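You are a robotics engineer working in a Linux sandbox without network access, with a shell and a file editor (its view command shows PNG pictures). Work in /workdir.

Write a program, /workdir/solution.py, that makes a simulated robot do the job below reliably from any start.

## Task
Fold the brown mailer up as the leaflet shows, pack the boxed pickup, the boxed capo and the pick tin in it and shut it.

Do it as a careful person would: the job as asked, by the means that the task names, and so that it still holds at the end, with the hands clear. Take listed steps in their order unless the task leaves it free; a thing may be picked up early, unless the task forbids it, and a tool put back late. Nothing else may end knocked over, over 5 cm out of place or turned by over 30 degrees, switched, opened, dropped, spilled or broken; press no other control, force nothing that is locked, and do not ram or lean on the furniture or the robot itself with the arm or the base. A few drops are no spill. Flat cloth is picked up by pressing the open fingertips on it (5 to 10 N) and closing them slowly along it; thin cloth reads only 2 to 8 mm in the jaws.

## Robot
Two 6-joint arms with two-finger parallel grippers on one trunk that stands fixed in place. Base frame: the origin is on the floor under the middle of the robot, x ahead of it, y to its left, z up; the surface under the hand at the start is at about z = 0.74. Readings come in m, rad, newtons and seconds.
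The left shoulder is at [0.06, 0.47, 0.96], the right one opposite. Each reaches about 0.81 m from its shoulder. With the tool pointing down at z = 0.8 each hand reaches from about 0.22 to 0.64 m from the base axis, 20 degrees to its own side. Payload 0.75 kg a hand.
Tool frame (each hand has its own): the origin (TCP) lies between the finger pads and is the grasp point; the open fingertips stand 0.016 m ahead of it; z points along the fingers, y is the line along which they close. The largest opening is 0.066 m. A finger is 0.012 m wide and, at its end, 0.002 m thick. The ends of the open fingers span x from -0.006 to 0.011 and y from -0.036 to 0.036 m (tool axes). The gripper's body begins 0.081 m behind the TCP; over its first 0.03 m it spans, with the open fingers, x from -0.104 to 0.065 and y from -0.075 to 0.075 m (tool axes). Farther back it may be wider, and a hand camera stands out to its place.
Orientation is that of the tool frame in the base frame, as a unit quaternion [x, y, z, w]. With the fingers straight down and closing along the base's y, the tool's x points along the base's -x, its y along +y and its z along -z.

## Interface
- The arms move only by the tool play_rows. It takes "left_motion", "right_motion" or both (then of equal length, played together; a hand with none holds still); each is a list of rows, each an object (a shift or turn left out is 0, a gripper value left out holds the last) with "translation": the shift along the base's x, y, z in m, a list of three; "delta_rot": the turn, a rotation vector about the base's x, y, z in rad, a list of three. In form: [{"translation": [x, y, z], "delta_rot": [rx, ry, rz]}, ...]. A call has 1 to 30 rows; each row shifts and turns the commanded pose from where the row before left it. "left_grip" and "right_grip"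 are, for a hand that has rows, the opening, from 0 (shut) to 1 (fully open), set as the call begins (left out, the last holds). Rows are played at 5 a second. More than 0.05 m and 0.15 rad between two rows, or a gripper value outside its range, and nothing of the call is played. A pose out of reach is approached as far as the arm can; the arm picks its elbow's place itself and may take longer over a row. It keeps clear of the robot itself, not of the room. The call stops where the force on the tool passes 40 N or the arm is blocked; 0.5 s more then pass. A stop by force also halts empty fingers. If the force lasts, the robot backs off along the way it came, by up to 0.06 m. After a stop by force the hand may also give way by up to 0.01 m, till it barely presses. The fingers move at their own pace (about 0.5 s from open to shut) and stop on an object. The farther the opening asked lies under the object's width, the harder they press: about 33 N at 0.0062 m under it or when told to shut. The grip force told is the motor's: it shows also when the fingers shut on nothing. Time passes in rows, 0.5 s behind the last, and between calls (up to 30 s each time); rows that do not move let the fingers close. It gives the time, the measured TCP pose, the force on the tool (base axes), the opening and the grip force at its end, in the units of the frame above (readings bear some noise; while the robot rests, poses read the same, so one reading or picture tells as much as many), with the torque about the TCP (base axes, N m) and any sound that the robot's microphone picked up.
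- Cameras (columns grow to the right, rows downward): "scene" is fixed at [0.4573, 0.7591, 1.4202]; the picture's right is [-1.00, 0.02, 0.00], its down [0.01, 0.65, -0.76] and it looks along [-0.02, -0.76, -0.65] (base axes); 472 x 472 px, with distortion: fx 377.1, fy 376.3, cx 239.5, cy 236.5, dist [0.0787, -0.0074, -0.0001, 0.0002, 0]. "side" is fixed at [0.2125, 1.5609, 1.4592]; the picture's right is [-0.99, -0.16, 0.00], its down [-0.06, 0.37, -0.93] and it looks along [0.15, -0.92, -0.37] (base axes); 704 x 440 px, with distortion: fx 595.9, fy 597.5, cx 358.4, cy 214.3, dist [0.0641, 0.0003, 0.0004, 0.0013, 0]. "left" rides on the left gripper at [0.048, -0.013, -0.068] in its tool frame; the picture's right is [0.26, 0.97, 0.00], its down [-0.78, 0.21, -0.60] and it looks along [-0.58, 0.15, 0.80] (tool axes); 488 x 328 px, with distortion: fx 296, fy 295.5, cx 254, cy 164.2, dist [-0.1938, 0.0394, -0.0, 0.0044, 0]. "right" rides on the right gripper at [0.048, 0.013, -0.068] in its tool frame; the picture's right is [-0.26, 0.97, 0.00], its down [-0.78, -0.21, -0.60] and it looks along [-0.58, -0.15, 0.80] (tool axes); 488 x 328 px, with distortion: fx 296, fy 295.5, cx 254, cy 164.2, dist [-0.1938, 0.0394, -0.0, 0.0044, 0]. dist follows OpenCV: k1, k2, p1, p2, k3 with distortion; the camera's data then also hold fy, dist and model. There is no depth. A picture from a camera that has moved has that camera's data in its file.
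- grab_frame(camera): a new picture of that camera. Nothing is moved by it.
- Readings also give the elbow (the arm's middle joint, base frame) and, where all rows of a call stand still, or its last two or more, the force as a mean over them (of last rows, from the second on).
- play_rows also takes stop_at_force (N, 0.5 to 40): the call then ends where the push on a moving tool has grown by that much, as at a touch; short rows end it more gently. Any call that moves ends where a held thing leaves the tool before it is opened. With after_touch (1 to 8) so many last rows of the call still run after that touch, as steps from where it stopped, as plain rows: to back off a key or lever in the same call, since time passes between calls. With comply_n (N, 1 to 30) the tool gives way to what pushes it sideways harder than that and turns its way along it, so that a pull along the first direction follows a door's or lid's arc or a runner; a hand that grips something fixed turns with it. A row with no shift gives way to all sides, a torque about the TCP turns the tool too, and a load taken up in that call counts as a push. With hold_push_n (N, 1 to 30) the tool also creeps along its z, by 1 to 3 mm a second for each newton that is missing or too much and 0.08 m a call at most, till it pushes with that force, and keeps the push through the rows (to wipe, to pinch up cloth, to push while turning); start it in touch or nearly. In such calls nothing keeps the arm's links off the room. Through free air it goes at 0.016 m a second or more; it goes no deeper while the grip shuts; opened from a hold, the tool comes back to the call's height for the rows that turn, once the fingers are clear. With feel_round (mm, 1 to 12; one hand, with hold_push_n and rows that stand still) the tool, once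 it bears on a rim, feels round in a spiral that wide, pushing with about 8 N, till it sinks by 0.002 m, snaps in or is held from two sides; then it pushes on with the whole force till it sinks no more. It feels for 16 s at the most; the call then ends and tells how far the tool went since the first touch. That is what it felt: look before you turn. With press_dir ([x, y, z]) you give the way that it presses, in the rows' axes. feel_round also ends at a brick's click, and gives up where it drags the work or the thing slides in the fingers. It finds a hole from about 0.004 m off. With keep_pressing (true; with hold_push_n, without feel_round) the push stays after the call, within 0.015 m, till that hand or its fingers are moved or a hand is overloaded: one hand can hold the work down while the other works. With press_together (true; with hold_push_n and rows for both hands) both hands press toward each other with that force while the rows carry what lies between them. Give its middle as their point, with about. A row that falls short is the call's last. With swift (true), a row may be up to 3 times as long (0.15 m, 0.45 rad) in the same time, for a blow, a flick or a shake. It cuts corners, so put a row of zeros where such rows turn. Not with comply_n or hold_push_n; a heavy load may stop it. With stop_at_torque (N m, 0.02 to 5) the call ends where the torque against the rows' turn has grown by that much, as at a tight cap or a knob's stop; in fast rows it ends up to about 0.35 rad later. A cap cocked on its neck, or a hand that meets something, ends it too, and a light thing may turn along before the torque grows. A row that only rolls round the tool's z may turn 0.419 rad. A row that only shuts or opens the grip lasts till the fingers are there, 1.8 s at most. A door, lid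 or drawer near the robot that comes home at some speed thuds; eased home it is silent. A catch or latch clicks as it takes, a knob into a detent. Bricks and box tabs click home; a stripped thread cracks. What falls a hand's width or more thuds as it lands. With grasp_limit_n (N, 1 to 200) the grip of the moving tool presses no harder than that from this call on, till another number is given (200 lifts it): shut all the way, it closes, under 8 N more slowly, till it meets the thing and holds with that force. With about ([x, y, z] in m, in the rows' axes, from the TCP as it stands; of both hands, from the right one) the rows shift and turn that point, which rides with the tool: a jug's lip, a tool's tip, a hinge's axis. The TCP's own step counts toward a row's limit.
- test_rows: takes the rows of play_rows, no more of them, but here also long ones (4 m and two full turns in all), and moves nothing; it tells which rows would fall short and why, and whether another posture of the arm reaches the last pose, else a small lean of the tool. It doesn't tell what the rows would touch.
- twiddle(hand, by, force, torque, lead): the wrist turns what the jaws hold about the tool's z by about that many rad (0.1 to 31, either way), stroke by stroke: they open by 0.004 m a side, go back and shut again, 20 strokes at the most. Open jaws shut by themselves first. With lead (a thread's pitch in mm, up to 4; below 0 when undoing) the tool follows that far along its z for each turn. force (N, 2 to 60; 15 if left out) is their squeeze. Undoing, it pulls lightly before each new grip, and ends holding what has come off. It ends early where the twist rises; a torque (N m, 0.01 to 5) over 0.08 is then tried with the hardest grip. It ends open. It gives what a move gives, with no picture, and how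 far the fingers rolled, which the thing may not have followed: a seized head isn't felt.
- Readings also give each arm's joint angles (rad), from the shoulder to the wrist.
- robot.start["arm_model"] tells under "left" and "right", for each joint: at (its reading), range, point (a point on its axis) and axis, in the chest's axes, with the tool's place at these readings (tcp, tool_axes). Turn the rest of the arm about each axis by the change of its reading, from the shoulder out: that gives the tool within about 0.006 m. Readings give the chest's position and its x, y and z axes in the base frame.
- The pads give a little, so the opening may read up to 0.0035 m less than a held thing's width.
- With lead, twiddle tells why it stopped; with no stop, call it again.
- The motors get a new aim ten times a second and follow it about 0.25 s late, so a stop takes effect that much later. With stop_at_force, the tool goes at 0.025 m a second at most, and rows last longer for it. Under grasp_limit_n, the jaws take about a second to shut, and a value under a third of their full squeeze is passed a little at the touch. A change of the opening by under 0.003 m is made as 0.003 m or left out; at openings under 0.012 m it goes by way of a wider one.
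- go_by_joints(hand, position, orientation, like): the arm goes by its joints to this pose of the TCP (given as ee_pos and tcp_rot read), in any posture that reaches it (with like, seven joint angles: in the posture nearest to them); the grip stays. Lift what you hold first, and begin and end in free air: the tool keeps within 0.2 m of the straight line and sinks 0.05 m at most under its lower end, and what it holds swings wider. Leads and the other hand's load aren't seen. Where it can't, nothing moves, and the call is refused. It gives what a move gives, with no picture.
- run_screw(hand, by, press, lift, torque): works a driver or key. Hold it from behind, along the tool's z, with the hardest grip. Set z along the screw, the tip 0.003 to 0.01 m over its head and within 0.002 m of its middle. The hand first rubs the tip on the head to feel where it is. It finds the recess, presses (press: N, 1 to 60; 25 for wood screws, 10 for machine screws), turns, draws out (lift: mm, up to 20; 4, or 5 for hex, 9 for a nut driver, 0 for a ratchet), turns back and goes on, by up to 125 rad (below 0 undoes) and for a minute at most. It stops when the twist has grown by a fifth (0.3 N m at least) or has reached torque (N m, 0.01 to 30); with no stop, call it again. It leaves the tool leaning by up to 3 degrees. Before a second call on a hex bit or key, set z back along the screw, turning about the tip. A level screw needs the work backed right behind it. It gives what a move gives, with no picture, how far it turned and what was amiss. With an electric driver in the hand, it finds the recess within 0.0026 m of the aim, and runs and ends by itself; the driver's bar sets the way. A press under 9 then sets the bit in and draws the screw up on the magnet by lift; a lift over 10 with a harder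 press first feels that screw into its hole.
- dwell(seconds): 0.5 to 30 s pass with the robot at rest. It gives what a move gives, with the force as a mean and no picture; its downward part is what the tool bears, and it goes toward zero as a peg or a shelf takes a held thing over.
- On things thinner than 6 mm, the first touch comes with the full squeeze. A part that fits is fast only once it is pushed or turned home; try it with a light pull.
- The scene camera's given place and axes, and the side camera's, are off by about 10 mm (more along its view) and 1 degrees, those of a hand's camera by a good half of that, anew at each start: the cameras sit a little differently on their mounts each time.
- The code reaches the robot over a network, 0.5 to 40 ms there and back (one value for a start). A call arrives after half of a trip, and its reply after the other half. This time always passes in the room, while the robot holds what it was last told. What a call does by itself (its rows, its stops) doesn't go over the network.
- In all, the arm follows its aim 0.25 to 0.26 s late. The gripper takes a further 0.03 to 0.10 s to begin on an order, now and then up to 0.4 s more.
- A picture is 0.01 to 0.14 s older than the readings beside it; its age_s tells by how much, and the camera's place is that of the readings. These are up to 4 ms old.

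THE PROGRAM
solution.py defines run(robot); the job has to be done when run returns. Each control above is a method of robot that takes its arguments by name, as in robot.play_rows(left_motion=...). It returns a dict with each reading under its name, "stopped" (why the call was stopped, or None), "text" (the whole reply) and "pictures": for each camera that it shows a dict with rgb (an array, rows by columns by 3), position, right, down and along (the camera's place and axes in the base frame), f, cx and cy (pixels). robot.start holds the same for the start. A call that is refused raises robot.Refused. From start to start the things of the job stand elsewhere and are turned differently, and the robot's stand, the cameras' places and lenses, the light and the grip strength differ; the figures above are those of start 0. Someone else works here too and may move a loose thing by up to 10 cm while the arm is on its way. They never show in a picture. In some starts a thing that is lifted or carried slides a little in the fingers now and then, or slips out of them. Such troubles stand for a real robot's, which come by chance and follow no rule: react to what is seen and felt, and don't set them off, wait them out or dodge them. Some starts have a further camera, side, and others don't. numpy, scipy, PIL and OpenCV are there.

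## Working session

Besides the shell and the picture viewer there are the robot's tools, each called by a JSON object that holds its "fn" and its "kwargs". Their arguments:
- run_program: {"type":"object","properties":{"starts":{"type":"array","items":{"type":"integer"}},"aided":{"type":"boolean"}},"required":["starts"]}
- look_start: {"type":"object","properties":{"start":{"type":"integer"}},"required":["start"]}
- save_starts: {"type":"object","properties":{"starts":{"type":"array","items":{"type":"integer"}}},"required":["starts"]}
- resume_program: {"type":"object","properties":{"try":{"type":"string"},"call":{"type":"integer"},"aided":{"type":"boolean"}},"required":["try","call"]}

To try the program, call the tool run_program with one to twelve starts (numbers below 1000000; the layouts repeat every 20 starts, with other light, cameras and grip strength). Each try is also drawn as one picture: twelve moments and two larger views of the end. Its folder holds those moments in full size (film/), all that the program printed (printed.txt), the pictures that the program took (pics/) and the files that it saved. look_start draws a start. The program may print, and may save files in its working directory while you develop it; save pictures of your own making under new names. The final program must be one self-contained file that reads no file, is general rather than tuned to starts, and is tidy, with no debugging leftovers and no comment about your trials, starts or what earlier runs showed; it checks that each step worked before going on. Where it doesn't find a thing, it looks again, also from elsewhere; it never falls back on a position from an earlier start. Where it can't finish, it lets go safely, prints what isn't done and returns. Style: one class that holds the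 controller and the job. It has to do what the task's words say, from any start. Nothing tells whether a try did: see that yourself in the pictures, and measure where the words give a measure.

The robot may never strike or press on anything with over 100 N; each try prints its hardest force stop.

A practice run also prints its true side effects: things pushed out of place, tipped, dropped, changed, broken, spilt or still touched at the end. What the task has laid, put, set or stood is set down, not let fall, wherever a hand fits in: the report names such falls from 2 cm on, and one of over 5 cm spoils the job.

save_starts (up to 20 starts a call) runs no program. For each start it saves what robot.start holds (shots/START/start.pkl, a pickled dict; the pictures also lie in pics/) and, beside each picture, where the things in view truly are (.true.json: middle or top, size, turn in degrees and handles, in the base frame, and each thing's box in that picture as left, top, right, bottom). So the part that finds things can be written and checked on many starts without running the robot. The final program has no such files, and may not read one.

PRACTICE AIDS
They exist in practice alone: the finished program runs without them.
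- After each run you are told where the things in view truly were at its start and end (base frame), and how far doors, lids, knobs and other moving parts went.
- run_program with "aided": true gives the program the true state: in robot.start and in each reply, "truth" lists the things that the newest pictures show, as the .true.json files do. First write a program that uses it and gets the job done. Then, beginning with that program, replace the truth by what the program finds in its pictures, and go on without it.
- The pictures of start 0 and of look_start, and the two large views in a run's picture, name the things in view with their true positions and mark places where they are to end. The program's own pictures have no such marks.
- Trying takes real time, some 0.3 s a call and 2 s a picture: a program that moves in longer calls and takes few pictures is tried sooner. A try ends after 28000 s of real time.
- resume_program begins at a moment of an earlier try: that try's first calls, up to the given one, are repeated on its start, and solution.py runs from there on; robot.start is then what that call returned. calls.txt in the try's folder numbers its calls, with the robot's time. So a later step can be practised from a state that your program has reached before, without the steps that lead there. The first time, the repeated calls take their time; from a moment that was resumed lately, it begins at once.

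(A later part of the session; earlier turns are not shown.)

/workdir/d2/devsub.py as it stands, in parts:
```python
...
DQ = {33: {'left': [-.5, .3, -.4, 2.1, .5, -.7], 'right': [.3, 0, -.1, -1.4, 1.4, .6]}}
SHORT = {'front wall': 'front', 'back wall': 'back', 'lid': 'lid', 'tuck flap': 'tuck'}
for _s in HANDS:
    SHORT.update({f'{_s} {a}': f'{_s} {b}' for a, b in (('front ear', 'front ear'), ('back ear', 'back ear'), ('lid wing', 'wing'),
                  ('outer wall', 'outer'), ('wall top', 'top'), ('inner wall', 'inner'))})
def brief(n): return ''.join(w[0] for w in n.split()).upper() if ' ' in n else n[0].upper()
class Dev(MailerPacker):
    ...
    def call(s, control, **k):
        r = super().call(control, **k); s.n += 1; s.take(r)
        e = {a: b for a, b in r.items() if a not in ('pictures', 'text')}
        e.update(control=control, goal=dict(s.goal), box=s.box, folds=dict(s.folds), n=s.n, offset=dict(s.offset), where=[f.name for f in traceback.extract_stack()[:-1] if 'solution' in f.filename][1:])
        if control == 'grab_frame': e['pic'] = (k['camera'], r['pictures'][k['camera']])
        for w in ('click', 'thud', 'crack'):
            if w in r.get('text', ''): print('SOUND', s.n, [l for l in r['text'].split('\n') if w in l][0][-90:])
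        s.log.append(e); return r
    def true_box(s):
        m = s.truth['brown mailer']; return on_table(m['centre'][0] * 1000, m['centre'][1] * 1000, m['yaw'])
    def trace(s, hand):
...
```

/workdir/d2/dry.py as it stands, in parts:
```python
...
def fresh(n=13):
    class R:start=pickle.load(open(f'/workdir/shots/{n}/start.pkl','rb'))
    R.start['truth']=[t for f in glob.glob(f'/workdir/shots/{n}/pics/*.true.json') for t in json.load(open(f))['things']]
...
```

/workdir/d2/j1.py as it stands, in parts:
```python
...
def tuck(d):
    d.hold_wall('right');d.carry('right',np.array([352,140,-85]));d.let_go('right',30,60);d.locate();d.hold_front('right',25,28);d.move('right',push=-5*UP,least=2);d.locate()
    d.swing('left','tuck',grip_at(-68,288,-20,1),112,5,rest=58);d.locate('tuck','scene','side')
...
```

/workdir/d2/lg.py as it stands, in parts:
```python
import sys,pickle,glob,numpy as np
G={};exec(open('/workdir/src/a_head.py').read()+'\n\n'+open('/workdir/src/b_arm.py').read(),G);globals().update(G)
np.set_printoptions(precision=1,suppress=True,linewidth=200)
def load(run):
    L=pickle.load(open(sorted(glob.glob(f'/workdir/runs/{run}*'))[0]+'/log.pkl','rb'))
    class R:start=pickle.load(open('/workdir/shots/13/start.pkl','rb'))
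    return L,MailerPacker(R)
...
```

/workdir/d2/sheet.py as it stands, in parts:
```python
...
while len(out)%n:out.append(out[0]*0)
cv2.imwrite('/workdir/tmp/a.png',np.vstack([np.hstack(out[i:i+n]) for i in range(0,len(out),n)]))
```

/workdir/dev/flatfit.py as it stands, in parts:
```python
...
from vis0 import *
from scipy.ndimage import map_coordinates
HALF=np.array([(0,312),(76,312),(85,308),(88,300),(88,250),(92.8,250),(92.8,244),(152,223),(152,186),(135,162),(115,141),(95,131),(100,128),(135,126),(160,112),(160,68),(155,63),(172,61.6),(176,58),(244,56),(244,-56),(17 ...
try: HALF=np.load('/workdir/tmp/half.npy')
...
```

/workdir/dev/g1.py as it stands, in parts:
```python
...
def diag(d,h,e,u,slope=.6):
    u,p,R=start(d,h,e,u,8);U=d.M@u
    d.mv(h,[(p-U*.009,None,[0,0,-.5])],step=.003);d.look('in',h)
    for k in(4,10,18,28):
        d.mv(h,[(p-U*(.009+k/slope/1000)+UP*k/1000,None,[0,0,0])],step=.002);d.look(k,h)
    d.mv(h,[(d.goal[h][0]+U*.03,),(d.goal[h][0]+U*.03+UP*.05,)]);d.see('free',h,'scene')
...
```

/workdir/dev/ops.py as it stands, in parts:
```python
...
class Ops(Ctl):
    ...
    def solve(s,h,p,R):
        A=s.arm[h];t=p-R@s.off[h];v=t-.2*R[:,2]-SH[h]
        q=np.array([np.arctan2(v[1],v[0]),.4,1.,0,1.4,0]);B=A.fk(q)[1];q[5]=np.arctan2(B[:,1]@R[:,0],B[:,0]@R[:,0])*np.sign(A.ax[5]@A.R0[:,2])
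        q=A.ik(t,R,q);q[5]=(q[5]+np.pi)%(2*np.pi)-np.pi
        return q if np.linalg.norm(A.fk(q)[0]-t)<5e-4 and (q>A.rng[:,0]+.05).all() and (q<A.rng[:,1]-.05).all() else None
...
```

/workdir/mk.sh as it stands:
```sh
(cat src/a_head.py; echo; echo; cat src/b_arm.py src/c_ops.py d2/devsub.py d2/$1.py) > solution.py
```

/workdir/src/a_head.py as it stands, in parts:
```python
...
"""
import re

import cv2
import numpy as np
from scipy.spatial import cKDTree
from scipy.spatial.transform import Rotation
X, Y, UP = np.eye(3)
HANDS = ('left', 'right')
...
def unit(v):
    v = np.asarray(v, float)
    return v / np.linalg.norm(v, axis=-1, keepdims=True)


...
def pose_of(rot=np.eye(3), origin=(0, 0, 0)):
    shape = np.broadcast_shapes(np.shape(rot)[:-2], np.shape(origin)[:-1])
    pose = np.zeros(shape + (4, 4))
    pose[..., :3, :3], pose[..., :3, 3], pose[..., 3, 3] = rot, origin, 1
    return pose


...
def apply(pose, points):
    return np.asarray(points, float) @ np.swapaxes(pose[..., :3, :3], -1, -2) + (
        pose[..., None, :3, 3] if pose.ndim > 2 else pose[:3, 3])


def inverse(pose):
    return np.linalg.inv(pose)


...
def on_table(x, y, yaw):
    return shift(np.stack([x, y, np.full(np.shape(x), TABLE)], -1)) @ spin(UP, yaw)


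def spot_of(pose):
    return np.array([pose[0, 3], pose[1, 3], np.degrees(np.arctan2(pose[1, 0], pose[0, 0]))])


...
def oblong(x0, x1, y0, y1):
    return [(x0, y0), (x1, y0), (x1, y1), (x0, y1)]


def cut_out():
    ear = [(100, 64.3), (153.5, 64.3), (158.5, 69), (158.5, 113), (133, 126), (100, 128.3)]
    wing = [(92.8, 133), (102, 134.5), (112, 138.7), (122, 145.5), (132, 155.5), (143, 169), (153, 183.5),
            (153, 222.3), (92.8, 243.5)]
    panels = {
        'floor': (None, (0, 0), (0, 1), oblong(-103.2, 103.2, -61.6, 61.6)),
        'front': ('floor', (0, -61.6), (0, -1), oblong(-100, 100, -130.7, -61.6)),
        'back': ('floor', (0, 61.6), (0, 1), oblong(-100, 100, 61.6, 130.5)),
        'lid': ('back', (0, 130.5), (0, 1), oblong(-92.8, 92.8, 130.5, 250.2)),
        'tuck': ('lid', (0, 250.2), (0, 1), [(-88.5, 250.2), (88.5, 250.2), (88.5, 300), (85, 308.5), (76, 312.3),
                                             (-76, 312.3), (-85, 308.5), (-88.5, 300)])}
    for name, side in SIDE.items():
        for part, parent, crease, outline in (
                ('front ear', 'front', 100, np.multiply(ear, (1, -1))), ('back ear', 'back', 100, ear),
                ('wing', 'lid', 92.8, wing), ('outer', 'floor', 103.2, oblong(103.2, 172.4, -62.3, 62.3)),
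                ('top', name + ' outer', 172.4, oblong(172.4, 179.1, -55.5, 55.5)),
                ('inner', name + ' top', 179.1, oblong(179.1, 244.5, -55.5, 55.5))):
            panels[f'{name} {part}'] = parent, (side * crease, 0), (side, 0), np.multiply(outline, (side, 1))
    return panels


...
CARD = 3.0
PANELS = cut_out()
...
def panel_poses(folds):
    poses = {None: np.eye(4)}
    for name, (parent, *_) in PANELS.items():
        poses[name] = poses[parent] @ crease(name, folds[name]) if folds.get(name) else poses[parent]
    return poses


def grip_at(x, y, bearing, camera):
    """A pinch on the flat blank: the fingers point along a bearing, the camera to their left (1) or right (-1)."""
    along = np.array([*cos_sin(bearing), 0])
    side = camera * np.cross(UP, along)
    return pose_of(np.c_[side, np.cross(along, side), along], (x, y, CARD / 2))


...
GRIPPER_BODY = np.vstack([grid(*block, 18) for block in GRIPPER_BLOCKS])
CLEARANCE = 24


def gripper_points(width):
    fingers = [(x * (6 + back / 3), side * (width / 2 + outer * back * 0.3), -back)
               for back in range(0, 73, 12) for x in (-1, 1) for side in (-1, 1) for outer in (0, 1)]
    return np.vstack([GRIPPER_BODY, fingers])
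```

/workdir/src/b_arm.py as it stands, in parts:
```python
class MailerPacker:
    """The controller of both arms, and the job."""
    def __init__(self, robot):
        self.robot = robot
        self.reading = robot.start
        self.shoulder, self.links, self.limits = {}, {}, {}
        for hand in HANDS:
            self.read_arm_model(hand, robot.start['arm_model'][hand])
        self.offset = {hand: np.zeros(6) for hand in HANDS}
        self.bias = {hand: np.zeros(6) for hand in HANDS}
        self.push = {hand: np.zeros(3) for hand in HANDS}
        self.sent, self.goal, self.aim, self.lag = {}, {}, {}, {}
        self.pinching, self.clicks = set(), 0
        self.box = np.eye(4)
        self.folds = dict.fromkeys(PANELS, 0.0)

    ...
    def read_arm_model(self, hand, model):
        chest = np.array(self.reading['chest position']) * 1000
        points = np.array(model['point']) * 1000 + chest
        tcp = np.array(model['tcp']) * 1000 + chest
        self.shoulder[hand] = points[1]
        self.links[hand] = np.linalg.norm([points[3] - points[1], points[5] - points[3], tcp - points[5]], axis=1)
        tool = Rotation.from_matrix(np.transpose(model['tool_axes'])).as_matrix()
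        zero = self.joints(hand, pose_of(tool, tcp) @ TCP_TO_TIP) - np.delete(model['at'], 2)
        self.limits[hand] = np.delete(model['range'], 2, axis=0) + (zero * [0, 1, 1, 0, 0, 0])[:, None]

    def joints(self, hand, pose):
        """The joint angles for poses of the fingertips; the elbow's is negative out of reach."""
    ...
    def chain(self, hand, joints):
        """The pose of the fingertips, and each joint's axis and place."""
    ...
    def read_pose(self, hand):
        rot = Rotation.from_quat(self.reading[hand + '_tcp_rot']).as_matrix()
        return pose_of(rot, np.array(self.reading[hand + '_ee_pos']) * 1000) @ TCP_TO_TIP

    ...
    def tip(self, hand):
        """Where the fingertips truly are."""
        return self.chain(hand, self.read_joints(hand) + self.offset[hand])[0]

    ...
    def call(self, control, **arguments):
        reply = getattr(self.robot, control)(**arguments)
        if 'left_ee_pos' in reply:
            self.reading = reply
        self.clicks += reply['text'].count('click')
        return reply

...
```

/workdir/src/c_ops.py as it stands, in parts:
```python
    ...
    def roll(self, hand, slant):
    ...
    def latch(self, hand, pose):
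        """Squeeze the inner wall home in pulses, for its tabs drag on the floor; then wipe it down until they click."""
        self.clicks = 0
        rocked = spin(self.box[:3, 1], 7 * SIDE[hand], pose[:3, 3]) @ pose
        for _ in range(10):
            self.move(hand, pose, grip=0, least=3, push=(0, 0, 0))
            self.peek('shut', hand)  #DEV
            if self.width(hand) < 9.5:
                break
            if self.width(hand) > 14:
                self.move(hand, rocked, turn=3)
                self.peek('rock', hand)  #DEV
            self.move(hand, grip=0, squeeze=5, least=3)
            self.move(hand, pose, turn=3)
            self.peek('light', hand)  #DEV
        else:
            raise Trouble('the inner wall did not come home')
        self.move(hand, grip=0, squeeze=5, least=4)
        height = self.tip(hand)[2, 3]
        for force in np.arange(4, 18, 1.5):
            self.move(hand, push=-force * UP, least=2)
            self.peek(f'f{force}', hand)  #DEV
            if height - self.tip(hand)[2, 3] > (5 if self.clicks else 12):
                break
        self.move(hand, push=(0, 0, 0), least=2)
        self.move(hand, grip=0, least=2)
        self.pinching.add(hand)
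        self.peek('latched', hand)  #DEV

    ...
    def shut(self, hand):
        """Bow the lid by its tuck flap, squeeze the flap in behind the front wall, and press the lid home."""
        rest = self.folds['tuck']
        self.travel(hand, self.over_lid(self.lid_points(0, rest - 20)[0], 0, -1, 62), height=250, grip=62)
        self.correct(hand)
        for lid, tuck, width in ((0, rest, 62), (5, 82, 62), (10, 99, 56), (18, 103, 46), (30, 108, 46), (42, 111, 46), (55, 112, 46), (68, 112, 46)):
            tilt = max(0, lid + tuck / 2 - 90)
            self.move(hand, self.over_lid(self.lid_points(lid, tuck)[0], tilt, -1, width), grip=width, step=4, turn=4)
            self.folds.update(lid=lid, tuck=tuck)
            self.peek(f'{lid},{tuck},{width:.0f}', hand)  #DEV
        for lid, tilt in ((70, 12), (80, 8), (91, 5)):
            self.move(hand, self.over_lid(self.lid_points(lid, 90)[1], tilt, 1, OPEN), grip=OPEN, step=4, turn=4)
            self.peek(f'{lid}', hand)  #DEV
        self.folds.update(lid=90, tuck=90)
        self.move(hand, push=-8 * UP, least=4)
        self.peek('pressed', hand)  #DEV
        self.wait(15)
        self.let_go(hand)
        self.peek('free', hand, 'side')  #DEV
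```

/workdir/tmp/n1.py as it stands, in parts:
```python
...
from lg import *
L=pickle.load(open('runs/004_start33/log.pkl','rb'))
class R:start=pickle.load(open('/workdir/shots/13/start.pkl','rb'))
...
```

```bash
cd /workdir; cat > src/a2_sight.py <<'E'


# Pictures.
def nudge(by):
    """A small shift (mm) and turn (rad)."""
    return pose_of(cv2.Rodrigues(np.array(by[3:6], float))[0], by[:3])


def camera_of(picture):
    rot = Rotation.from_matrix(np.c_[picture['right'], picture['down'], picture['along']]).as_matrix()
    return pose_of(rot, np.array(picture['position']) * 1000)


def project(picture, points):
    """The pixels of points that are given in the camera's axes."""
    x, y = np.moveaxis(points[..., :2] / np.maximum(points[..., 2:], 1), -1, 0)
    k1, k2, p1, p2, k3 = picture['dist']
    r = np.minimum(x * x + y * y, 2)
    grow = 1 + r * (k1 + r * (k2 + r * k3))
    return np.stack([picture['f'] * (x * grow + 2 * p1 * x * y + p2 * (r + 2 * x * x)) + picture['cx'],
                     picture['fy'] * (y * grow + p1 * (r + 2 * y * y) + 2 * p2 * x * y) + picture['cy']], -1)


def sample(layer, pixels):
    """A map's values at pixels; NaN off the picture."""
    return map_coordinates(layer, [pixels[..., 1], pixels[..., 0]], order=1, cval=np.nan)


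def in_frame(picture, pixels, margin=6):
    return ((pixels > margin) & (pixels < np.subtract(picture['rgb'].shape[1::-1], margin))).all(-1)


def warmth_of(rgb):
    """How much redder than blue each pixel is, which tells card from table; NaN on the black grippers."""
    red, green, blue = np.moveaxis(cv2.GaussianBlur(rgb.astype(np.float32), (0, 0), 0.8), -1, 0)
    total = red + green + blue
    light = np.percentile(total, 75)
    black = ((total < 0.42 * light) & (red - blue < 0.1 * total + 4)).astype(np.uint8)
    black = cv2.dilate(cv2.morphologyEx(black, cv2.MORPH_OPEN, np.ones((5, 5))), np.ones((5, 5)))
    return np.where(black, np.nan, (red - blue) / (total + 12))


def sides_of(outline):
    """The corners of a convex outline, its sides and their outward normals."""
    corners = cv2.convexHull(np.array(outline, np.float32))[:, 0].astype(float)
    sides = np.roll(corners, -1, 0) - corners
    return corners, sides, unit(sides[:, ::-1] * (1, -1))


def rim_points():
    """Points along the sides of all panels: their panel's number, their place and their outward direction."""
    found = [(number, (*(corner + part * side), CARD / 2), (*normal, 0))
             for number, sides in enumerate(PANEL_SIDES) for corner, side, normal in zip(*sides)
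             for count in [int(np.hypot(*side) / 5)] for part in (np.arange(count) + 0.5) / max(count, 1)]
    return [np.array(column) for column in zip(*found)]


PANEL_SIDES = [sides_of(panel[3]) for panel in PANELS.values()]
RIM_PANEL, RIM_POINT, RIM_OUTWARD = rim_points()


def on_card(poses, rays):
    """Which rays from the origin meet one of the panels at these poses."""
    met = np.zeros(rays.shape[:-1], bool)
    for pose, (corners, _, normals) in zip(poses, PANEL_SIDES):
        eye, ways = -pose[:3, 3] @ pose[:3, :3], rays @ pose[:3, :3]
        far = (CARD / 2 - eye[2]) / (ways[..., 2:] + 1e-12)
        met |= (far[..., 0] > 0) & ((eye + far * ways)[..., :2] @ normals.T < (corners * normals).sum(1) + 1).all(-1)
    return met


def placed(poses, panels, points):
    return np.einsum('nij,nj->ni', poses[panels, :3, :3], points) + poses[panels, :3, 3]


def skyline(picture, poses, blockers):
    """The points at which the panels stand out against what is behind them, and are not hidden by the arms.

    Gives each one's panel, its place on that panel and the outward direction in the picture.
    """
    rot, rays = poses[RIM_PANEL, :3, :3], placed(poses, RIM_PANEL, RIM_POINT)
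    outward = np.einsum('nij,nj->ni', rot, RIM_OUTWARD)
    along = np.cross(outward, rot[:, :, 2])
    out = unit(np.cross(along, rays))
    out *= np.sign((out * outward).sum(1))[:, None]
    points = RIM_POINT + np.sign((out * rot[:, :, 2]).sum(1))[:, None] * UP * CARD / 2
    rays = placed(poses, RIM_PANEL, points)
    far = np.linalg.norm(rays, axis=1)
    pixels = project(picture, rays)
    tangents = project(picture, rays + along) - pixels
    keep = np.flatnonzero(in_frame(picture, pixels) & (np.hypot(*tangents.T) > 60 / far))
    keep = keep[~on_card(poses, rays[keep] + np.multiply.outer((0.007, 0.02), (out * far[:, None])[keep])).any(0)]
    depth = blockers @ unit(rays[keep]).T
    keep = keep[~(((blockers ** 2).sum(1)[:, None] - depth ** 2 < 100) & (depth > 30) & (depth < far[keep])).any(0)]
    normals = unit(tangents[keep, ::-1] * (1, -1))
    normals *= np.sign((normals * (project(picture, rays[keep] + out[keep]) - pixels[keep])).sum(1))[:, None]
    return RIM_PANEL[keep], points[keep], normals


def find_edges(warmth, pixels, normals, reach):
    """How far along each normal the card ends (NaN where it does not), and whether the place can be seen at all."""
    steps = np.arange(-reach - 4, reach + 5)
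    lines = sample(warmth, pixels[:, None] + steps[:, None] * normals[:, None])
    drop = np.nan_to_num(lines[:, :-6] + lines[:, 1:-5] + 2 * lines[:, 2:-4] - 2 * lines[:, 4:-2] - lines[:, 5:-1] - lines[:, 6:]) / 4
    before, peak, after = drop[:, :-2], drop[:, 1:-1], drop[:, 2:]
    scores = np.minimum(peak, 0.1) * (peak >= np.maximum(before, after)) * (peak > 0.045) / (1 + (steps[4:-4] / reach) ** 2)
    best = np.arange(len(lines)), scores.argmax(1)
    fine = (before - after)[best] / np.minimum(2 * (before + after - 2 * peak)[best], -1e-9)
    return np.where(scores[best] > 0, steps[4:-4][best[1]] + fine, np.nan), ~np.isnan(lines[:, reach:reach + 9]).any(1)
E
cat > src/b2_see.py <<'E'

    # ---- seeing the mailer

    def arm_points(self, hand, pose, width):
        """Points spread over a gripper at a pose, and over its forearm."""
        _, _, places = self.chain(hand, self.joints(hand, pose))
        forearm = np.linspace(places[2], places[4], 20)[:, None] + 28 * np.vstack([np.eye(3), -np.eye(3)])
        return np.vstack([apply(pose, gripper_points(width)), forearm.reshape(-1, 3)])

    def snap(self, hand):
        """A picture of a hand's camera, with all that is needed to fit the mailer to it."""
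        view = dict(self.call('grab_frame', camera=hand)['pictures'][hand], hand=hand)
        view['joints'] = self.joints(hand, camera_of(view) @ inverse(self.mount[hand]))
        view['warmth'] = warmth_of(view['rgb'])
        view['arms'] = np.vstack([self.arm_points(h, self.tip(h), self.width(h)) for h in HANDS])
        return view

    def camera(self, view, errors, shake=np.zeros(6)):
        """Where a camera truly was, given its arm's errors: six of the joints and six of the mount."""
        hand = view['hand']
        return self.chain(hand, view['joints'] + errors[:6])[0] @ self.mount[hand] @ nudge(errors[6:] + shake)

    def belief(self):
        """All that is taken to be known, in the form that the fits work on."""
        return {'spot': spot_of(self.box), **{hand: self.errors[hand].copy() for hand in HANDS},
                **{panel: np.array([float(angle)]) for panel, angle in self.folds.items()}}

    def seen_panels(self, view, state):
        """The poses of all panels in a camera's axes."""
        camera = self.camera(view, state[view['hand']], state.get(id(view), np.zeros(6)))
        return inverse(camera) @ on_table(*state['spot']) @ stacked_poses(tuple(state[panel][0] for panel in PANELS))

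    def slopes(self, view, state, spreads, panels, points, normals):
        """How far each skyline point moves outward in the picture when an unknown changes by its spread."""
        pixels = project(view, placed(self.seen_panels(view, state), panels, points))
        columns = []
        for name, spread in spreads.items():
            for change in np.diag(spread) / 100:
                moved = pixels
                if name in (view['hand'], id(view), 'spot', *PANELS):
                    moved = project(view, placed(self.seen_panels(view, {**state, name: state[name] + change}), panels, points))
                columns.append(((moved - pixels) * normals).sum(1) * 100)
        return np.array(columns).T

    def match(self, view, state, reach):
        poses = self.seen_panels(view, state)
        arms = apply(inverse(self.camera(view, state[view['hand']])), view['arms'])
        panels, points, normals = skyline(view, poses, arms)
        return panels, points, normals, *find_edges(view['warmth'], project(view, placed(poses, panels, points)), normals, reach)

    def fit(self, views, state, spreads, reaches=(30, 20, 12, 8, 5, 4), shake=1):
        """Change the unknowns, each within about its spread, until the mailer's skyline matches the pictures."""
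        spreads = {**{name: np.atleast_1d(spread) for name, spread in spreads.items()},
                   **{id(view): shake * CAMERA_SHAKE for view in views}}
        start = {**{id(view): np.zeros(6) for view in views}, **state}
        state, scale = dict(start), np.concatenate(list(spreads.values()))
        change, ends = np.zeros(len(scale)), np.cumsum([len(spread) for spread in spreads.values()])
        for reach in reaches:
            slopes, gaps = [], []
            for view in views:
                panels, points, normals, gap, _ = self.match(view, state, reach)
                found = ~np.isnan(gap)
                slopes.append(self.slopes(view, state, spreads, panels[found], points[found], normals[found]))
                gaps.append(gap[found])
            slopes, gaps, step = np.vstack(slopes), np.concatenate(gaps), np.zeros(len(scale))
            for width in np.geomspace(reach, max(reach / 5, 0.8), 6):
                weights = 1 / (1 + ((gaps - slopes @ step) / width) ** 2) ** 2 / (EDGE_NOISE ** 2 + width ** 2)
                knowledge = slopes.T @ (slopes * weights[:, None]) + np.eye(len(scale))
                step = np.linalg.solve(knowledge, slopes.T @ (weights * gaps) - change)
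            change += step
            state.update({name: start[name] + part for name, part in zip(spreads, np.split(change * scale, ends))})
        doubt = np.sqrt(np.diag(np.linalg.inv(knowledge))) * scale
        return state, dict(zip(spreads, np.split(doubt, ends)))

    def agreement(self, view, state):
        """For each skyline point that can be seen, its panel and whether the picture has an edge there."""
        panels, _, _, gap, seen = self.match(view, state, 3)
        return panels[seen], abs(gap[seen]) < 2.2
E
python3 - <<'E'
s=open('/workdir/src/a_head.py').read()
s=s.replace("import re\n","import functools\nimport re\n").replace("from scipy.spatial import cKDTree","from scipy.ndimage import map_coordinates\nfrom scipy.spatial import cKDTree")
s=s.replace('''def grip_at(''','''@functools.lru_cache(64)
def stacked_poses(angles):
    poses = panel_poses(dict(zip(PANELS, angles)))
    return np.array([poses[name] for name in PANELS])


def grip_at(''')
s=s.replace("CLEARANCE = 24\n","CLEARANCE = 24\nARM_ERRORS = np.r_[np.radians([1, 1, 1, 2, 2, 1.5]), 8, 8, 8, np.radians([1, 1, 1])]\nCAMERA_SHAKE = np.r_[0.7, 0.7, 0.7, np.radians([0.2, 0.2, 0.2])]\nEDGE_NOISE = 1.5\n")
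open('/workdir/src/a_head.py','w').write(s)
s=open('/workdir/src/b_arm.py').read()
s=s.replace("        self.offset = {hand: np.zeros(6) for hand in HANDS}\n","""        self.mount = {hand: inverse(self.read_pose(hand)) @ camera_of(robot.start['pictures'][hand]) for hand in HANDS}
        self.errors = {hand: np.zeros(12) for hand in HANDS}
""").replace("self.offset[hand]","self.errors[hand][:6]")
open('/workdir/src/b_arm.py','w').write(s)
E
echo '(cat src/a_head.py src/a2_sight.py src/b_arm.py src/b2_see.py src/c_ops.py d2/devsub.py d2/$1.py) > solution.py' > mk.sh; head -c 60 src/b_arm.py | od -c | head -2; tail -c 30 src/a_head.py | od -c | tail -3
cat > d2/vl.py <<'E'
import sys,pickle,glob,numpy as np,time
G={};exec(''.join(open('/workdir/src/'+f).read() for f in('a_head.py','a2_sight.py','b_arm.py','b2_see.py')),G);globals().update(G)
np.set_printoptions(precision=1,suppress=True,linewidth=200)
SHORT = {'front wall': 'front', 'back wall': 'back', 'lid': 'lid', 'tuck flap': 'tuck'}
for _s in HANDS:
    SHORT.update({f'{_s} {a}': f'{_s} {b}' for a, b in (('front ear', 'front ear'), ('back ear', 'back ear'), ('lid wing', 'wing'),('outer wall', 'outer'), ('wall top', 'top'), ('inner wall', 'inner'))})
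def brief(n): return ''.join(w[0] for w in n.split()).upper() if ' ' in n else n[0].upper()
def packer(n=13):
    class R:start=pickle.load(open(f'/workdir/shots/{n}/start.pkl','rb'))
    return MailerPacker(R)
def views(P,run):
    L=pickle.load(open(sorted(glob.glob(f'/workdir/runs/{run}*'))[0]+'/log.pkl','rb'));V=[];f={};spot=None
    for i,l in enumerate(L):
        if 'left_ee_pos' in l:P.reading=l
        f.update(l.get('folds',{}) if not f else {})
        for t in l.get('truth') or []:
            if t['name'][13:] in SHORT and 'now' in t:f[SHORT[t['name'][13:]]]=t['now']
            if t['name']=='brown mailer':spot=np.array([t['centre'][0]*1000,t['centre'][1]*1000,t['yaw']])
        if 'pic' in l and l['pic'][0] in HANDS:
            h,p=l['pic'];P.call=lambda *a,**k:{'pictures':{h:p}};v=P.snap(h);v.update(n=l.get('n',i),tag=l.get('tag',''),spot=spot,folds=dict(f));V.append(v)
    return V
def draw(P,v,st,txt='',k=1):
    im=cv2.resize(np.ascontiguousarray(v['rgb'][...,::-1]),None,fx=k,fy=k,interpolation=cv2.INTER_CUBIC)
    im[cv2.resize(np.isnan(v['warmth']).astype(np.uint8),None,fx=k,fy=k)>0,0]=90
    pa,pt,no,gap,seen=P.match(v,st,3);px=project(v,placed(P.seen_panels(v,st),pa,pt))
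    for u,g,s in zip(px,gap,seen):cv2.circle(im,tuple((((u+.5)*k-.5)*16).astype(int).tolist()),16,(0,255,0) if abs(g)<2.2 else (0,0,255) if s else (255,200,0),-1,cv2.LINE_AA,4)
    im=np.ascontiguousarray(im[::-1,::-1]);cv2.putText(im,txt,(4,im.shape[0]-6),0,.5,(0,255,255),1);return im
def sheet(ims,n=4):
    while len(ims)%n:ims.append(ims[0]*0)
    cv2.imwrite('/workdir/tmp/a.png',np.vstack([np.hstack(ims[i:i+n]) for i in range(0,len(ims),n)]))
E
cat > tmp/v1.py <<'E'
import sys;sys.path.insert(0,'/workdir/d2')
from vl import *
for run in('004_start13','004_start33'):
    P=packer();V=views(P,run);P.box=on_table(*V[0]['spot']);t=time.time()
    S={'spot':(10,10,3),'left':ARM_ERRORS,'right':ARM_ERRORS}
    st,dt=P.fit(V,P.belief(),S,reaches=(30,30,20,12,8,5,4,3))
    print(len(V),time.time()-t,st['spot']-V[0]['spot'],dt['spot'])
    k=np.r_[[57.3]*6,1,1,1,[57.3]*3]
    for h in HANDS:print(h,st[h]*k,dt[h]*k)
    A=[P.agreement(v,st)[1] for v in V];print([f'{len(a)}:{a.mean():.2f}' for a in A if len(a)])
    print('shake',np.std([st[id(v)]/CAMERA_SHAKE for v in V],0))
pickle.dump({h:st[h] for h in HANDS},open('tmp/cal33.pkl','wb'))
sheet([draw(P,v,st) for v in V[::len(V)//8][:8]])
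E
python3 tmp/v1.py
```

```text
0000000  \n  \n   c   l   a   s   s       M   a   i   l   e   r   P   a
0000020   c   k   e   r   :  \n                   "   "   "   T   h   e
0000000   t   a   c   k   (   [   G   R   I   P   P   E   R   _   B   O
0000020   D   Y   ,       f   i   n   g   e   r   s   ]   )  \n
0000036
56 5.642773151397705 [-3.3 -1.8 -0.6] [0.9 0.7 0.1]
left [ -1.    0.5  -0.3   2.1   0.3  -0.3  -1.3   0.9 -21.2  -0.3   0.8   0.4] [0.1 0.2 0.2 0.1 0.1 0.8 1.  0.6 0.6 0.1 0.5 0.7]
right [ 0.2  0.5 -0.6 -1.5  1.6 -0.1  1.1 -1.7  0.1  0.  -0.1 -0.1] [0.1 0.1 0.2 0.1 0.1 0.8 0.9 0.6 0.7 0.1 0.5 0.7]
['34:0.65', '57:0.75', '33:0.64', '58:0.91', '115:0.99', '66:0.82', '50:0.90', '84:0.83', '48:0.48', '36:0.97', '47:0.47', '60:1.00', '90:0.90', '41:0.54', '82:0.87', '65:0.98', '52:0.58', '66:1.00', '96:0.77', '76:0.96', '102:1.00', '42:0.81', '29:1.00', '40:0.97', '76:0.99', '122:0.90', '37:0.86', '87:0.80', '58:0.69', '21:0.00', '71:0.86', '121:0.83', '41:1.00', '100:0.84', '60:0.62', '90:0.59', '62:1.00', '66:0.56', '77:0.96', '149:0.99', '93:0.68', '52:0.42', '27:0.26', '54:0.54', '86:0.87', '64:0.50', '42:0.40', '123:0.87', '76:0.80', '93:0.67', '110:0.72', '49:0.61', '73:1.00', '81:0.64', '111:0.98']
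shake [0.4 0.3 0.2 0.5 0.6 0.5]
56 5.219548940658569 [-1.7  0.8 -0.2] [0.9 0.7 0.1]
left [-0.6  0.2 -0.1  2.1  0.3 -0.2 -3.3  1.3  5.8 -0.1 -0.1 -0.1] [0.1 0.2 0.2 0.1 0.1 0.8 0.8 0.6 0.6 0.1 0.5 0.7]
right [ 0.4  0.4 -0.5 -1.4  1.6 -1.   5.3  3.5 -1.2 -0.2  0.5 -0.3] [0.1 0.1 0.2 0.1 0.1 0.8 0.9 0.6 0.7 0.1 0.5 0.7]
['16:1.00', '31:0.94', '11:1.00', '62:0.95', '110:0.99', '69:0.80', '43:0.86', '81:0.69', '42:0.69', '22:0.91', '34:0.85', '38:1.00', '100:0.91', '40:0.55', '77:0.86', '69:0.97', '48:0.65', '61:1.00', '75:0.87', '76:0.96', '86:0.99', '43:0.70', '19:1.00', '33:0.97', '60:1.00', '114:0.96', '24:0.88', '81:0.81', '49:0.59', '9:0.00', '61:1.00', '99:0.84', '38:1.00', '76:0.95', '60:0.58', '87:0.69', '59:1.00', '63:0.63', '60:1.00', '82:0.96', '93:0.74', '47:0.53', '18:0.56', '39:0.54', '78:1.00', '49:0.41', '35:0.43', '121:0.88', '75:0.85', '78:0.59', '82:0.71', '46:0.59', '67:0.99', '64:0.52', '101:0.99']
shake [0.3 0.2 0.2 0.3 0.3 0.2]
```

View /workdir/tmp/a.png

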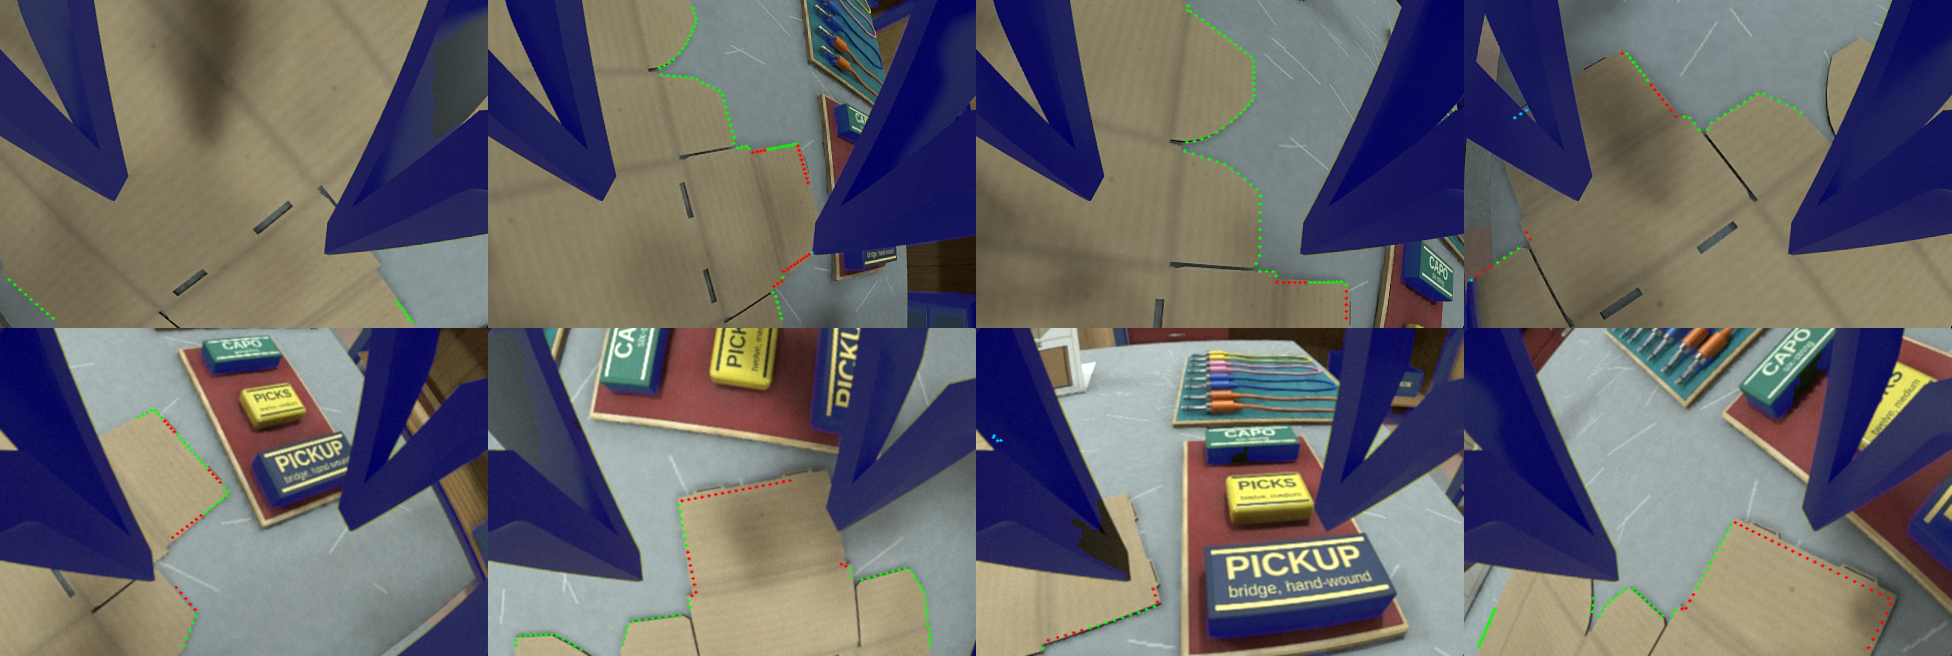

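```bash
cd /workdir; cat > tmp/v2.py <<'E'
import sys;sys.path.insert(0,'/workdir/d2')
from vl import *
acc=0;wt=0;r=.25;D={}
Xg,Yg=np.meshgrid(np.arange(0,260,r),np.arange(320,-140,-r))
for run in('004_start13','004_start33'):
    P=packer();V=views(P,run);P.box=on_table(*V[0]['spot'])
    st,dt=P.fit(V,P.belief(),{'spot':(10,10,3),'left':ARM_ERRORS,'right':ARM_ERRORS},reaches=(30,30,20,12,8,5,4,3))
    k=np.r_[[57.3]*6,1,1,1,[57.3]*3];print(st['spot']-V[0]['spot'],*[st[h]*k for h in HANDS],sep='\n')
    for v in V:
        T=P.seen_panels(v,st);pa,pt,no,gap,seen=P.match(v,st,9);ok=~np.isnan(gap)
        i=cKDTree(np.c_[RIM_POINT[:,:2],RIM_PANEL*100]).query(np.c_[pt[:,:2],pa*100])[1] if len(pa) else []
        if len(pa):
            sl=((project(v,placed(T,pa,pt+RIM_OUTWARD[i]))-project(v,placed(T,pa,pt)))*no).sum(1)
            for j,g,s,z in zip(i[ok],gap[ok],sl[ok],pt[ok,2]):
                if s>.7:D.setdefault((abs(round(RIM_POINT[j,0])),round(RIM_POINT[j,1]),z),[]).append(g/s)
        if '-m' in sys.argv and (abs(gap)<2).sum()>45:
          for sg in(1,-1):
            Q=apply(T[0],np.stack([Xg*sg,Yg,Xg*0+3],-1).reshape(-1,3)).reshape(*Xg.shape,3);u=project(v,Q).astype(np.float32)
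            w=cv2.remap((~np.isnan(v['warmth'])).astype(np.float32),u[...,0],u[...,1],cv2.INTER_LINEAR)>.99
            d=np.linalg.norm(Q,axis=-1);w=w*(abs(Q@T[0][:3,2])/d)**8/d**3*1e7
            acc=acc+cv2.remap(v['rgb'],u[...,0],u[...,1],cv2.INTER_CUBIC)*w[...,None].astype(np.float32);wt=wt+w
print([(k[:2],int(k[2]),round(np.median(g),1)) for k,g in sorted(D.items()) if len(g)>5 and abs(np.median(g))>.9].__repr__().replace('np.float64','').replace(' ',''))
for z in(0,3):print(z,np.median([x for k,g in D.items() if k[2]==z for x in g]))
if '-m' in sys.argv:
  im=(acc/(wt[...,None]+1e-12))[...,::-1].astype(np.uint8).copy()
  for c,_,_ in PANEL_SIDES:cv2.polylines(im,[(np.c_[c[:,0],320-c[:,1]]/r).round().astype(np.int32)],True,(0,0,255),1)
  cv2.imwrite('tmp/a.png',cv2.rotate(im,cv2.ROTATE_90_CLOCKWISE))
E
python3 tmp/v2.py -m
```

```text
[-3.3 -1.8 -0.6]
[ -1.    0.5  -0.3   2.1   0.3  -0.3  -1.3   0.9 -21.2  -0.3   0.8   0.4]
[ 0.2  0.5 -0.6 -1.5  1.6 -0.1  1.1 -1.7  0.1  0.  -0.1 -0.1]
[-1.7  0.8 -0.2]
[-0.6  0.2 -0.1  2.1  0.3 -0.2 -3.3  1.3  5.8 -0.1 -0.1 -0.1]
[ 0.4  0.4 -0.5 -1.4  1.6 -1.   5.3  3.5 -1.2 -0.2  0.5 -0.3]
[((8,-131),3,(-7.5)),((87,304),3,(-3.2)),((88,292),3,(-1.5)),((88,297),0,(-1.8)),((88,297),3,(-2.1)),((93,242),3,(1.4)),((100,128),3,(1.1)),((159,-62),3,(1.7)),((164,-62),3,(1.4)),((170,-62),3,(1.4)),((172,-60),0,(2.2)),((172,-60),3,(2.3)),((172,60),0,(2.3)),((172,60),3,(1.5)),((176,-56),0,(3.8)),((176,-56),3,(4.1)),((176,56),0,(3.3)),((176,56),3,(2.7)),((182,-56),0,(3.6)),((182,-56),3,(3.6)),((182,56),0,(3.0)),((182,56),3,(2.3)),((187,-56),0,(3.3)),((187,-56),3,(3.5)),((187,56),0,(2.7)),((187,56),3,(2.2)),((192,-56),0,(3.2)),((192,-56),3,(3.4)),((192,56),0,(2.6)),((192,56),3,(2.0)),((197,-56),0,(2.9)),((197,-56),3,(3.4)),((197,56),0,(2.2)),((197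,56),3,(1.8)),((202,-56),0,(2.8)),((202,-56),3,(3.1)),((202,56),0,(2.0)),((202,56),3,(1.6)),((207,-56),0,(2.4)),((207,-56),3,(2.8)),((207,56),0,(1.6)),((207,56),3,(1.4)),((212,-56),0,(2.4)),((212,-56),3,(2.5)),((212,56),0,(1.5)),((212,56),3,(1.1)),((217,-56),0,(1.9)),((217,-56),3,(2.6)),((217,56),0,(1.2)),((222,-56),0,(1.8)),((222,-56),3,(2.2)),((227,-56),0,(1.3)),((227,-56),3,(2.3)),((232,-56),0,(1.0)),((232,-56),3,(2.2)),((237,-56),0,(0.9)),((237,-56),3,(1.9)),((242,-56),3,(1.7)),((244,-53),0,(2.6)),((244,-53),3,(3.1)),((244,-48),3,(3.2)),((244,-43),3,(5.0)),((244,-38),3,(5.5)),((244,-33),3,(5.6)),((244,-28),3,(5.6)),((244,-23),0,(5.6)),((244,-23),3,(5.2)),((244,-18),0,(3.6)),((244,-18),3,(3.2)),((244,-13),0,(3.4)),((244,-13),3,(3.1)),((244,-8),0,(3.4)),((244,-8),3,(3.2)),((244,-3),0,(3.3)),((244,-3),3,(3.0)),((244,3),0,(3.4)),((244,3),3,(3.1)),((244,8),0,(3.4)),((244,8),3,(2.9)),((244,13),0,(3.5)),((244,13),3,(3.1)),((244,18),0,(3.4)),((244,18),3,(3.1)),((244,23),3,(5.2)),((244,28),3,(5.3)),((244,33),3,(5.2)),((244,38),3,(5.2)),((244,43),3,(3.6)),((244,48),0,(3.2)),((244,48),3,(2.6)),((244,53),0,(3.2)),((244,53),3,(2.6))]
0 0.1612333766509318
3 0.2052755562358975
```

View /workdir/tmp/a.png

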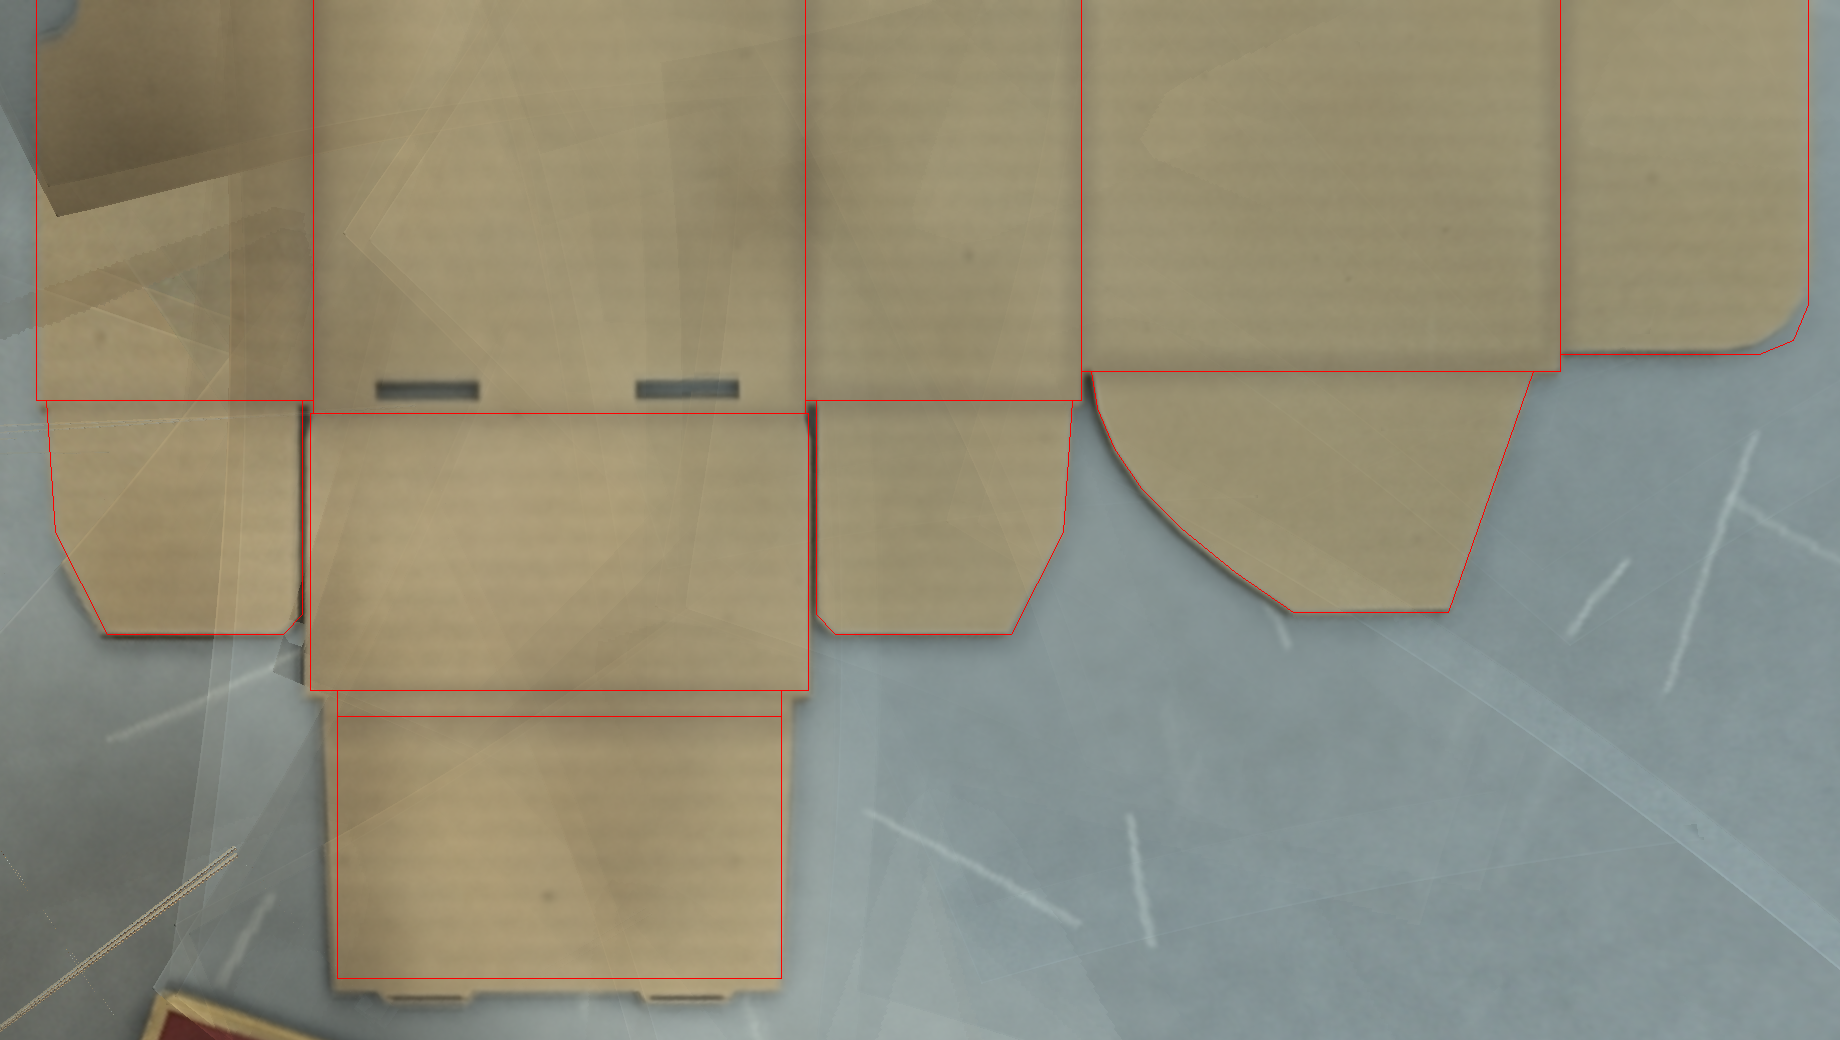

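```bash
cd /workdir; python3 - <<'E'
import json,glob,numpy as np
D={}
for n in range(20):
    T={t['name']:t for f in glob.glob(f'shots/{n}/pics/*.true.json') for t in json.load(open(f))['things']}
    m=T['brown mailer'];a=np.radians(m['yaw']);R=np.array([[np.cos(a),np.sin(a)],[-np.sin(a),np.cos(a)]])
    for k,t in T.items():
        if k.startswith('brown mailer ') and 'centre' in t:D.setdefault(k[13:],[]).append(np.r_[R@(np.array(t['centre'][:2])-m['centre'][:2]),t.get('size',[0,0,0])]*1000)
for k,v in sorted(D.items()):print(k,len(v),np.mean(v,0).round(1))
print([t for k,t in T.items() if 'inner' in k][0])
E
```

```text
back wall 19 [ 0.1 96.   0.   0.   0. ]
front wall 19 [ -0.2 -95.9   0.    0.    0. ]
left back ear 12 [-127.4   94.8    0.     0.     0. ]
left front ear 8 [-127.6  -94.8    0.     0.     0. ]
left lid wing 2 [-118.1  190.     0.     0.     0. ]
left outer wall 12 [-137.9    0.     0.     0.     0. ]
left wall top 3 [-175.7    0.     0.     0.     0. ]
lid 9 [  0.5 190.3   0.    0.    0. ]
right back ear 18 [127.7  94.5   0.    0.    0. ]
right front ear 16 [127.4 -95.1   0.    0.    0. ]
right inner wall 16 [213.   -0.6   0.    0.    0. ]
right lid wing 8 [118.6 190.6   0.    0.    0. ]
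right outer wall 20 [138.   -0.2   0.    0.    0. ]
right wall top 18 [175.9  -0.3   0.    0.    0. ]
tuck flap 1 [-2.000e-01  2.813e+02  0.000e+00  0.000e+00  0.000e+00]
{'name': 'brown mailer right inner wall', 'centre': [0.407, -0.032, 0.741], 'handles': [[0.422, -0.054, 0.741]], 'moves': 'turns', 'axis': [-0.83, -0.56, 0.0], 'pivot': [0.388, -0.004, 0.741], 'now': 0.0, 'shut_open': [90.0, 0.0], 'box': [97, 37, 178, 117]}
```

```bash
cd /workdir; python3 - <<'E'
s=open('/workdir/src/a_head.py').read()
s=s.replace("""[(-88.5, 250.2), (88.5, 250.2), (88.5, 300), (85, 308.5), (76, 312.3),
                                             (-76, 312.3), (-85, 308.5), (-88.5, 300)])}""","tuck + [(-x, y) for x, y in tuck[::-1]])}")
s=s.replace("    panels = {\n","    tuck = [(88, 250.2), (87.6, 292), (85.3, 301), (80, 308), (71, 312.3)]\n    panels = {\n")
s=s.replace("oblong(103.2, 172.4, -62.3, 62.3)","oblong(103.2, 172.6, -63, 63)").replace("172.4, oblong(172.4, 179.1, -55.5, 55.5)","172.6, oblong(172.6, 179.1, -58.6, 58.6)").replace("oblong(179.1, 244.5, -55.5, 55.5)","[(179.1, -58.5), (247.3, -56.2), (247.3, 56.2), (179.1, 58.5)]")
open('/workdir/src/a_head.py','w').write(s)
E
python3 tmp/v2.py; python3 tmp/v1.py | grep -v "'"
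```

```text
[-4.1 -2.2 -0.7]
[ -1.    0.5  -0.3   2.1   0.3  -0.2  -0.9   0.9 -20.7  -0.2   0.7   0.4]
[ 0.2  0.4 -0.4 -1.5  1.6 -0.   1.2 -2.4  1.1 -0.  -0.1 -0.1]
[-2.8  0.7 -0.3]
[-0.7  0.2 -0.1  2.1  0.4 -0.1 -3.4  1.6  5.8 -0.1 -0.1 -0.1]
[ 0.5  0.2 -0.3 -1.4  1.6 -0.8  5.3  2.8 -0.8 -0.3  0.4 -0.3]
[((8,-131),3,(-7.3)),((93,242),3,(1.3)),((100,128),3,(1.2)),((173,-60),0,(2.0)),((173,-60),3,(1.9)),((173,60),0,(2.0)),((173,60),3,(1.3)),((247,-43),3,(1.7)),((247,-38),3,(2.5)),((247,-33),3,(2.5)),((247,-28),3,(2.5)),((247,-23),3,(2.6)),((247,23),0,(2.7)),((247,23),3,(2.5)),((247,28),0,(2.7)),((247,28),3,(2.5)),((247,33),3,(2.5)),((247,38),3,(2.3)),((247,43),3,(1.2))]
0 -0.013465765791133195
3 0.028454509373842682
56 5.332775115966797 [-4.1 -2.2 -0.7] [0.8 0.6 0.1]
left [ -1.    0.5  -0.3   2.1   0.3  -0.2  -0.9   0.9 -20.7  -0.2   0.7   0.4] [0.1 0.1 0.2 0.1 0.1 0.8 1.  0.6 0.5 0.1 0.5 0.7]
right [ 0.2  0.4 -0.4 -1.5  1.6 -0.   1.2 -2.4  1.1 -0.  -0.1 -0.1] [0.1 0.1 0.2 0.1 0.1 0.8 0.9 0.5 0.5 0.1 0.5 0.7]
shake [0.5 0.4 0.3 0.5 0.6 0.6]
56 5.106214761734009 [-2.8  0.7 -0.3] [0.8 0.6 0.1]
left [-0.7  0.2 -0.1  2.1  0.4 -0.1 -3.4  1.6  5.8 -0.1 -0.1 -0.1] [0.1 0.1 0.2 0.1 0.1 0.8 0.8 0.6 0.5 0.1 0.5 0.7]
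right [ 0.5  0.2 -0.3 -1.4  1.6 -0.8  5.3  2.8 -0.8 -0.3  0.4 -0.3] [0.1 0.1 0.2 0.1 0.1 0.8 0.9 0.5 0.6 0.1 0.5 0.7]
shake [0.2 0.2 0.2 0.2 0.2 0.2]
```

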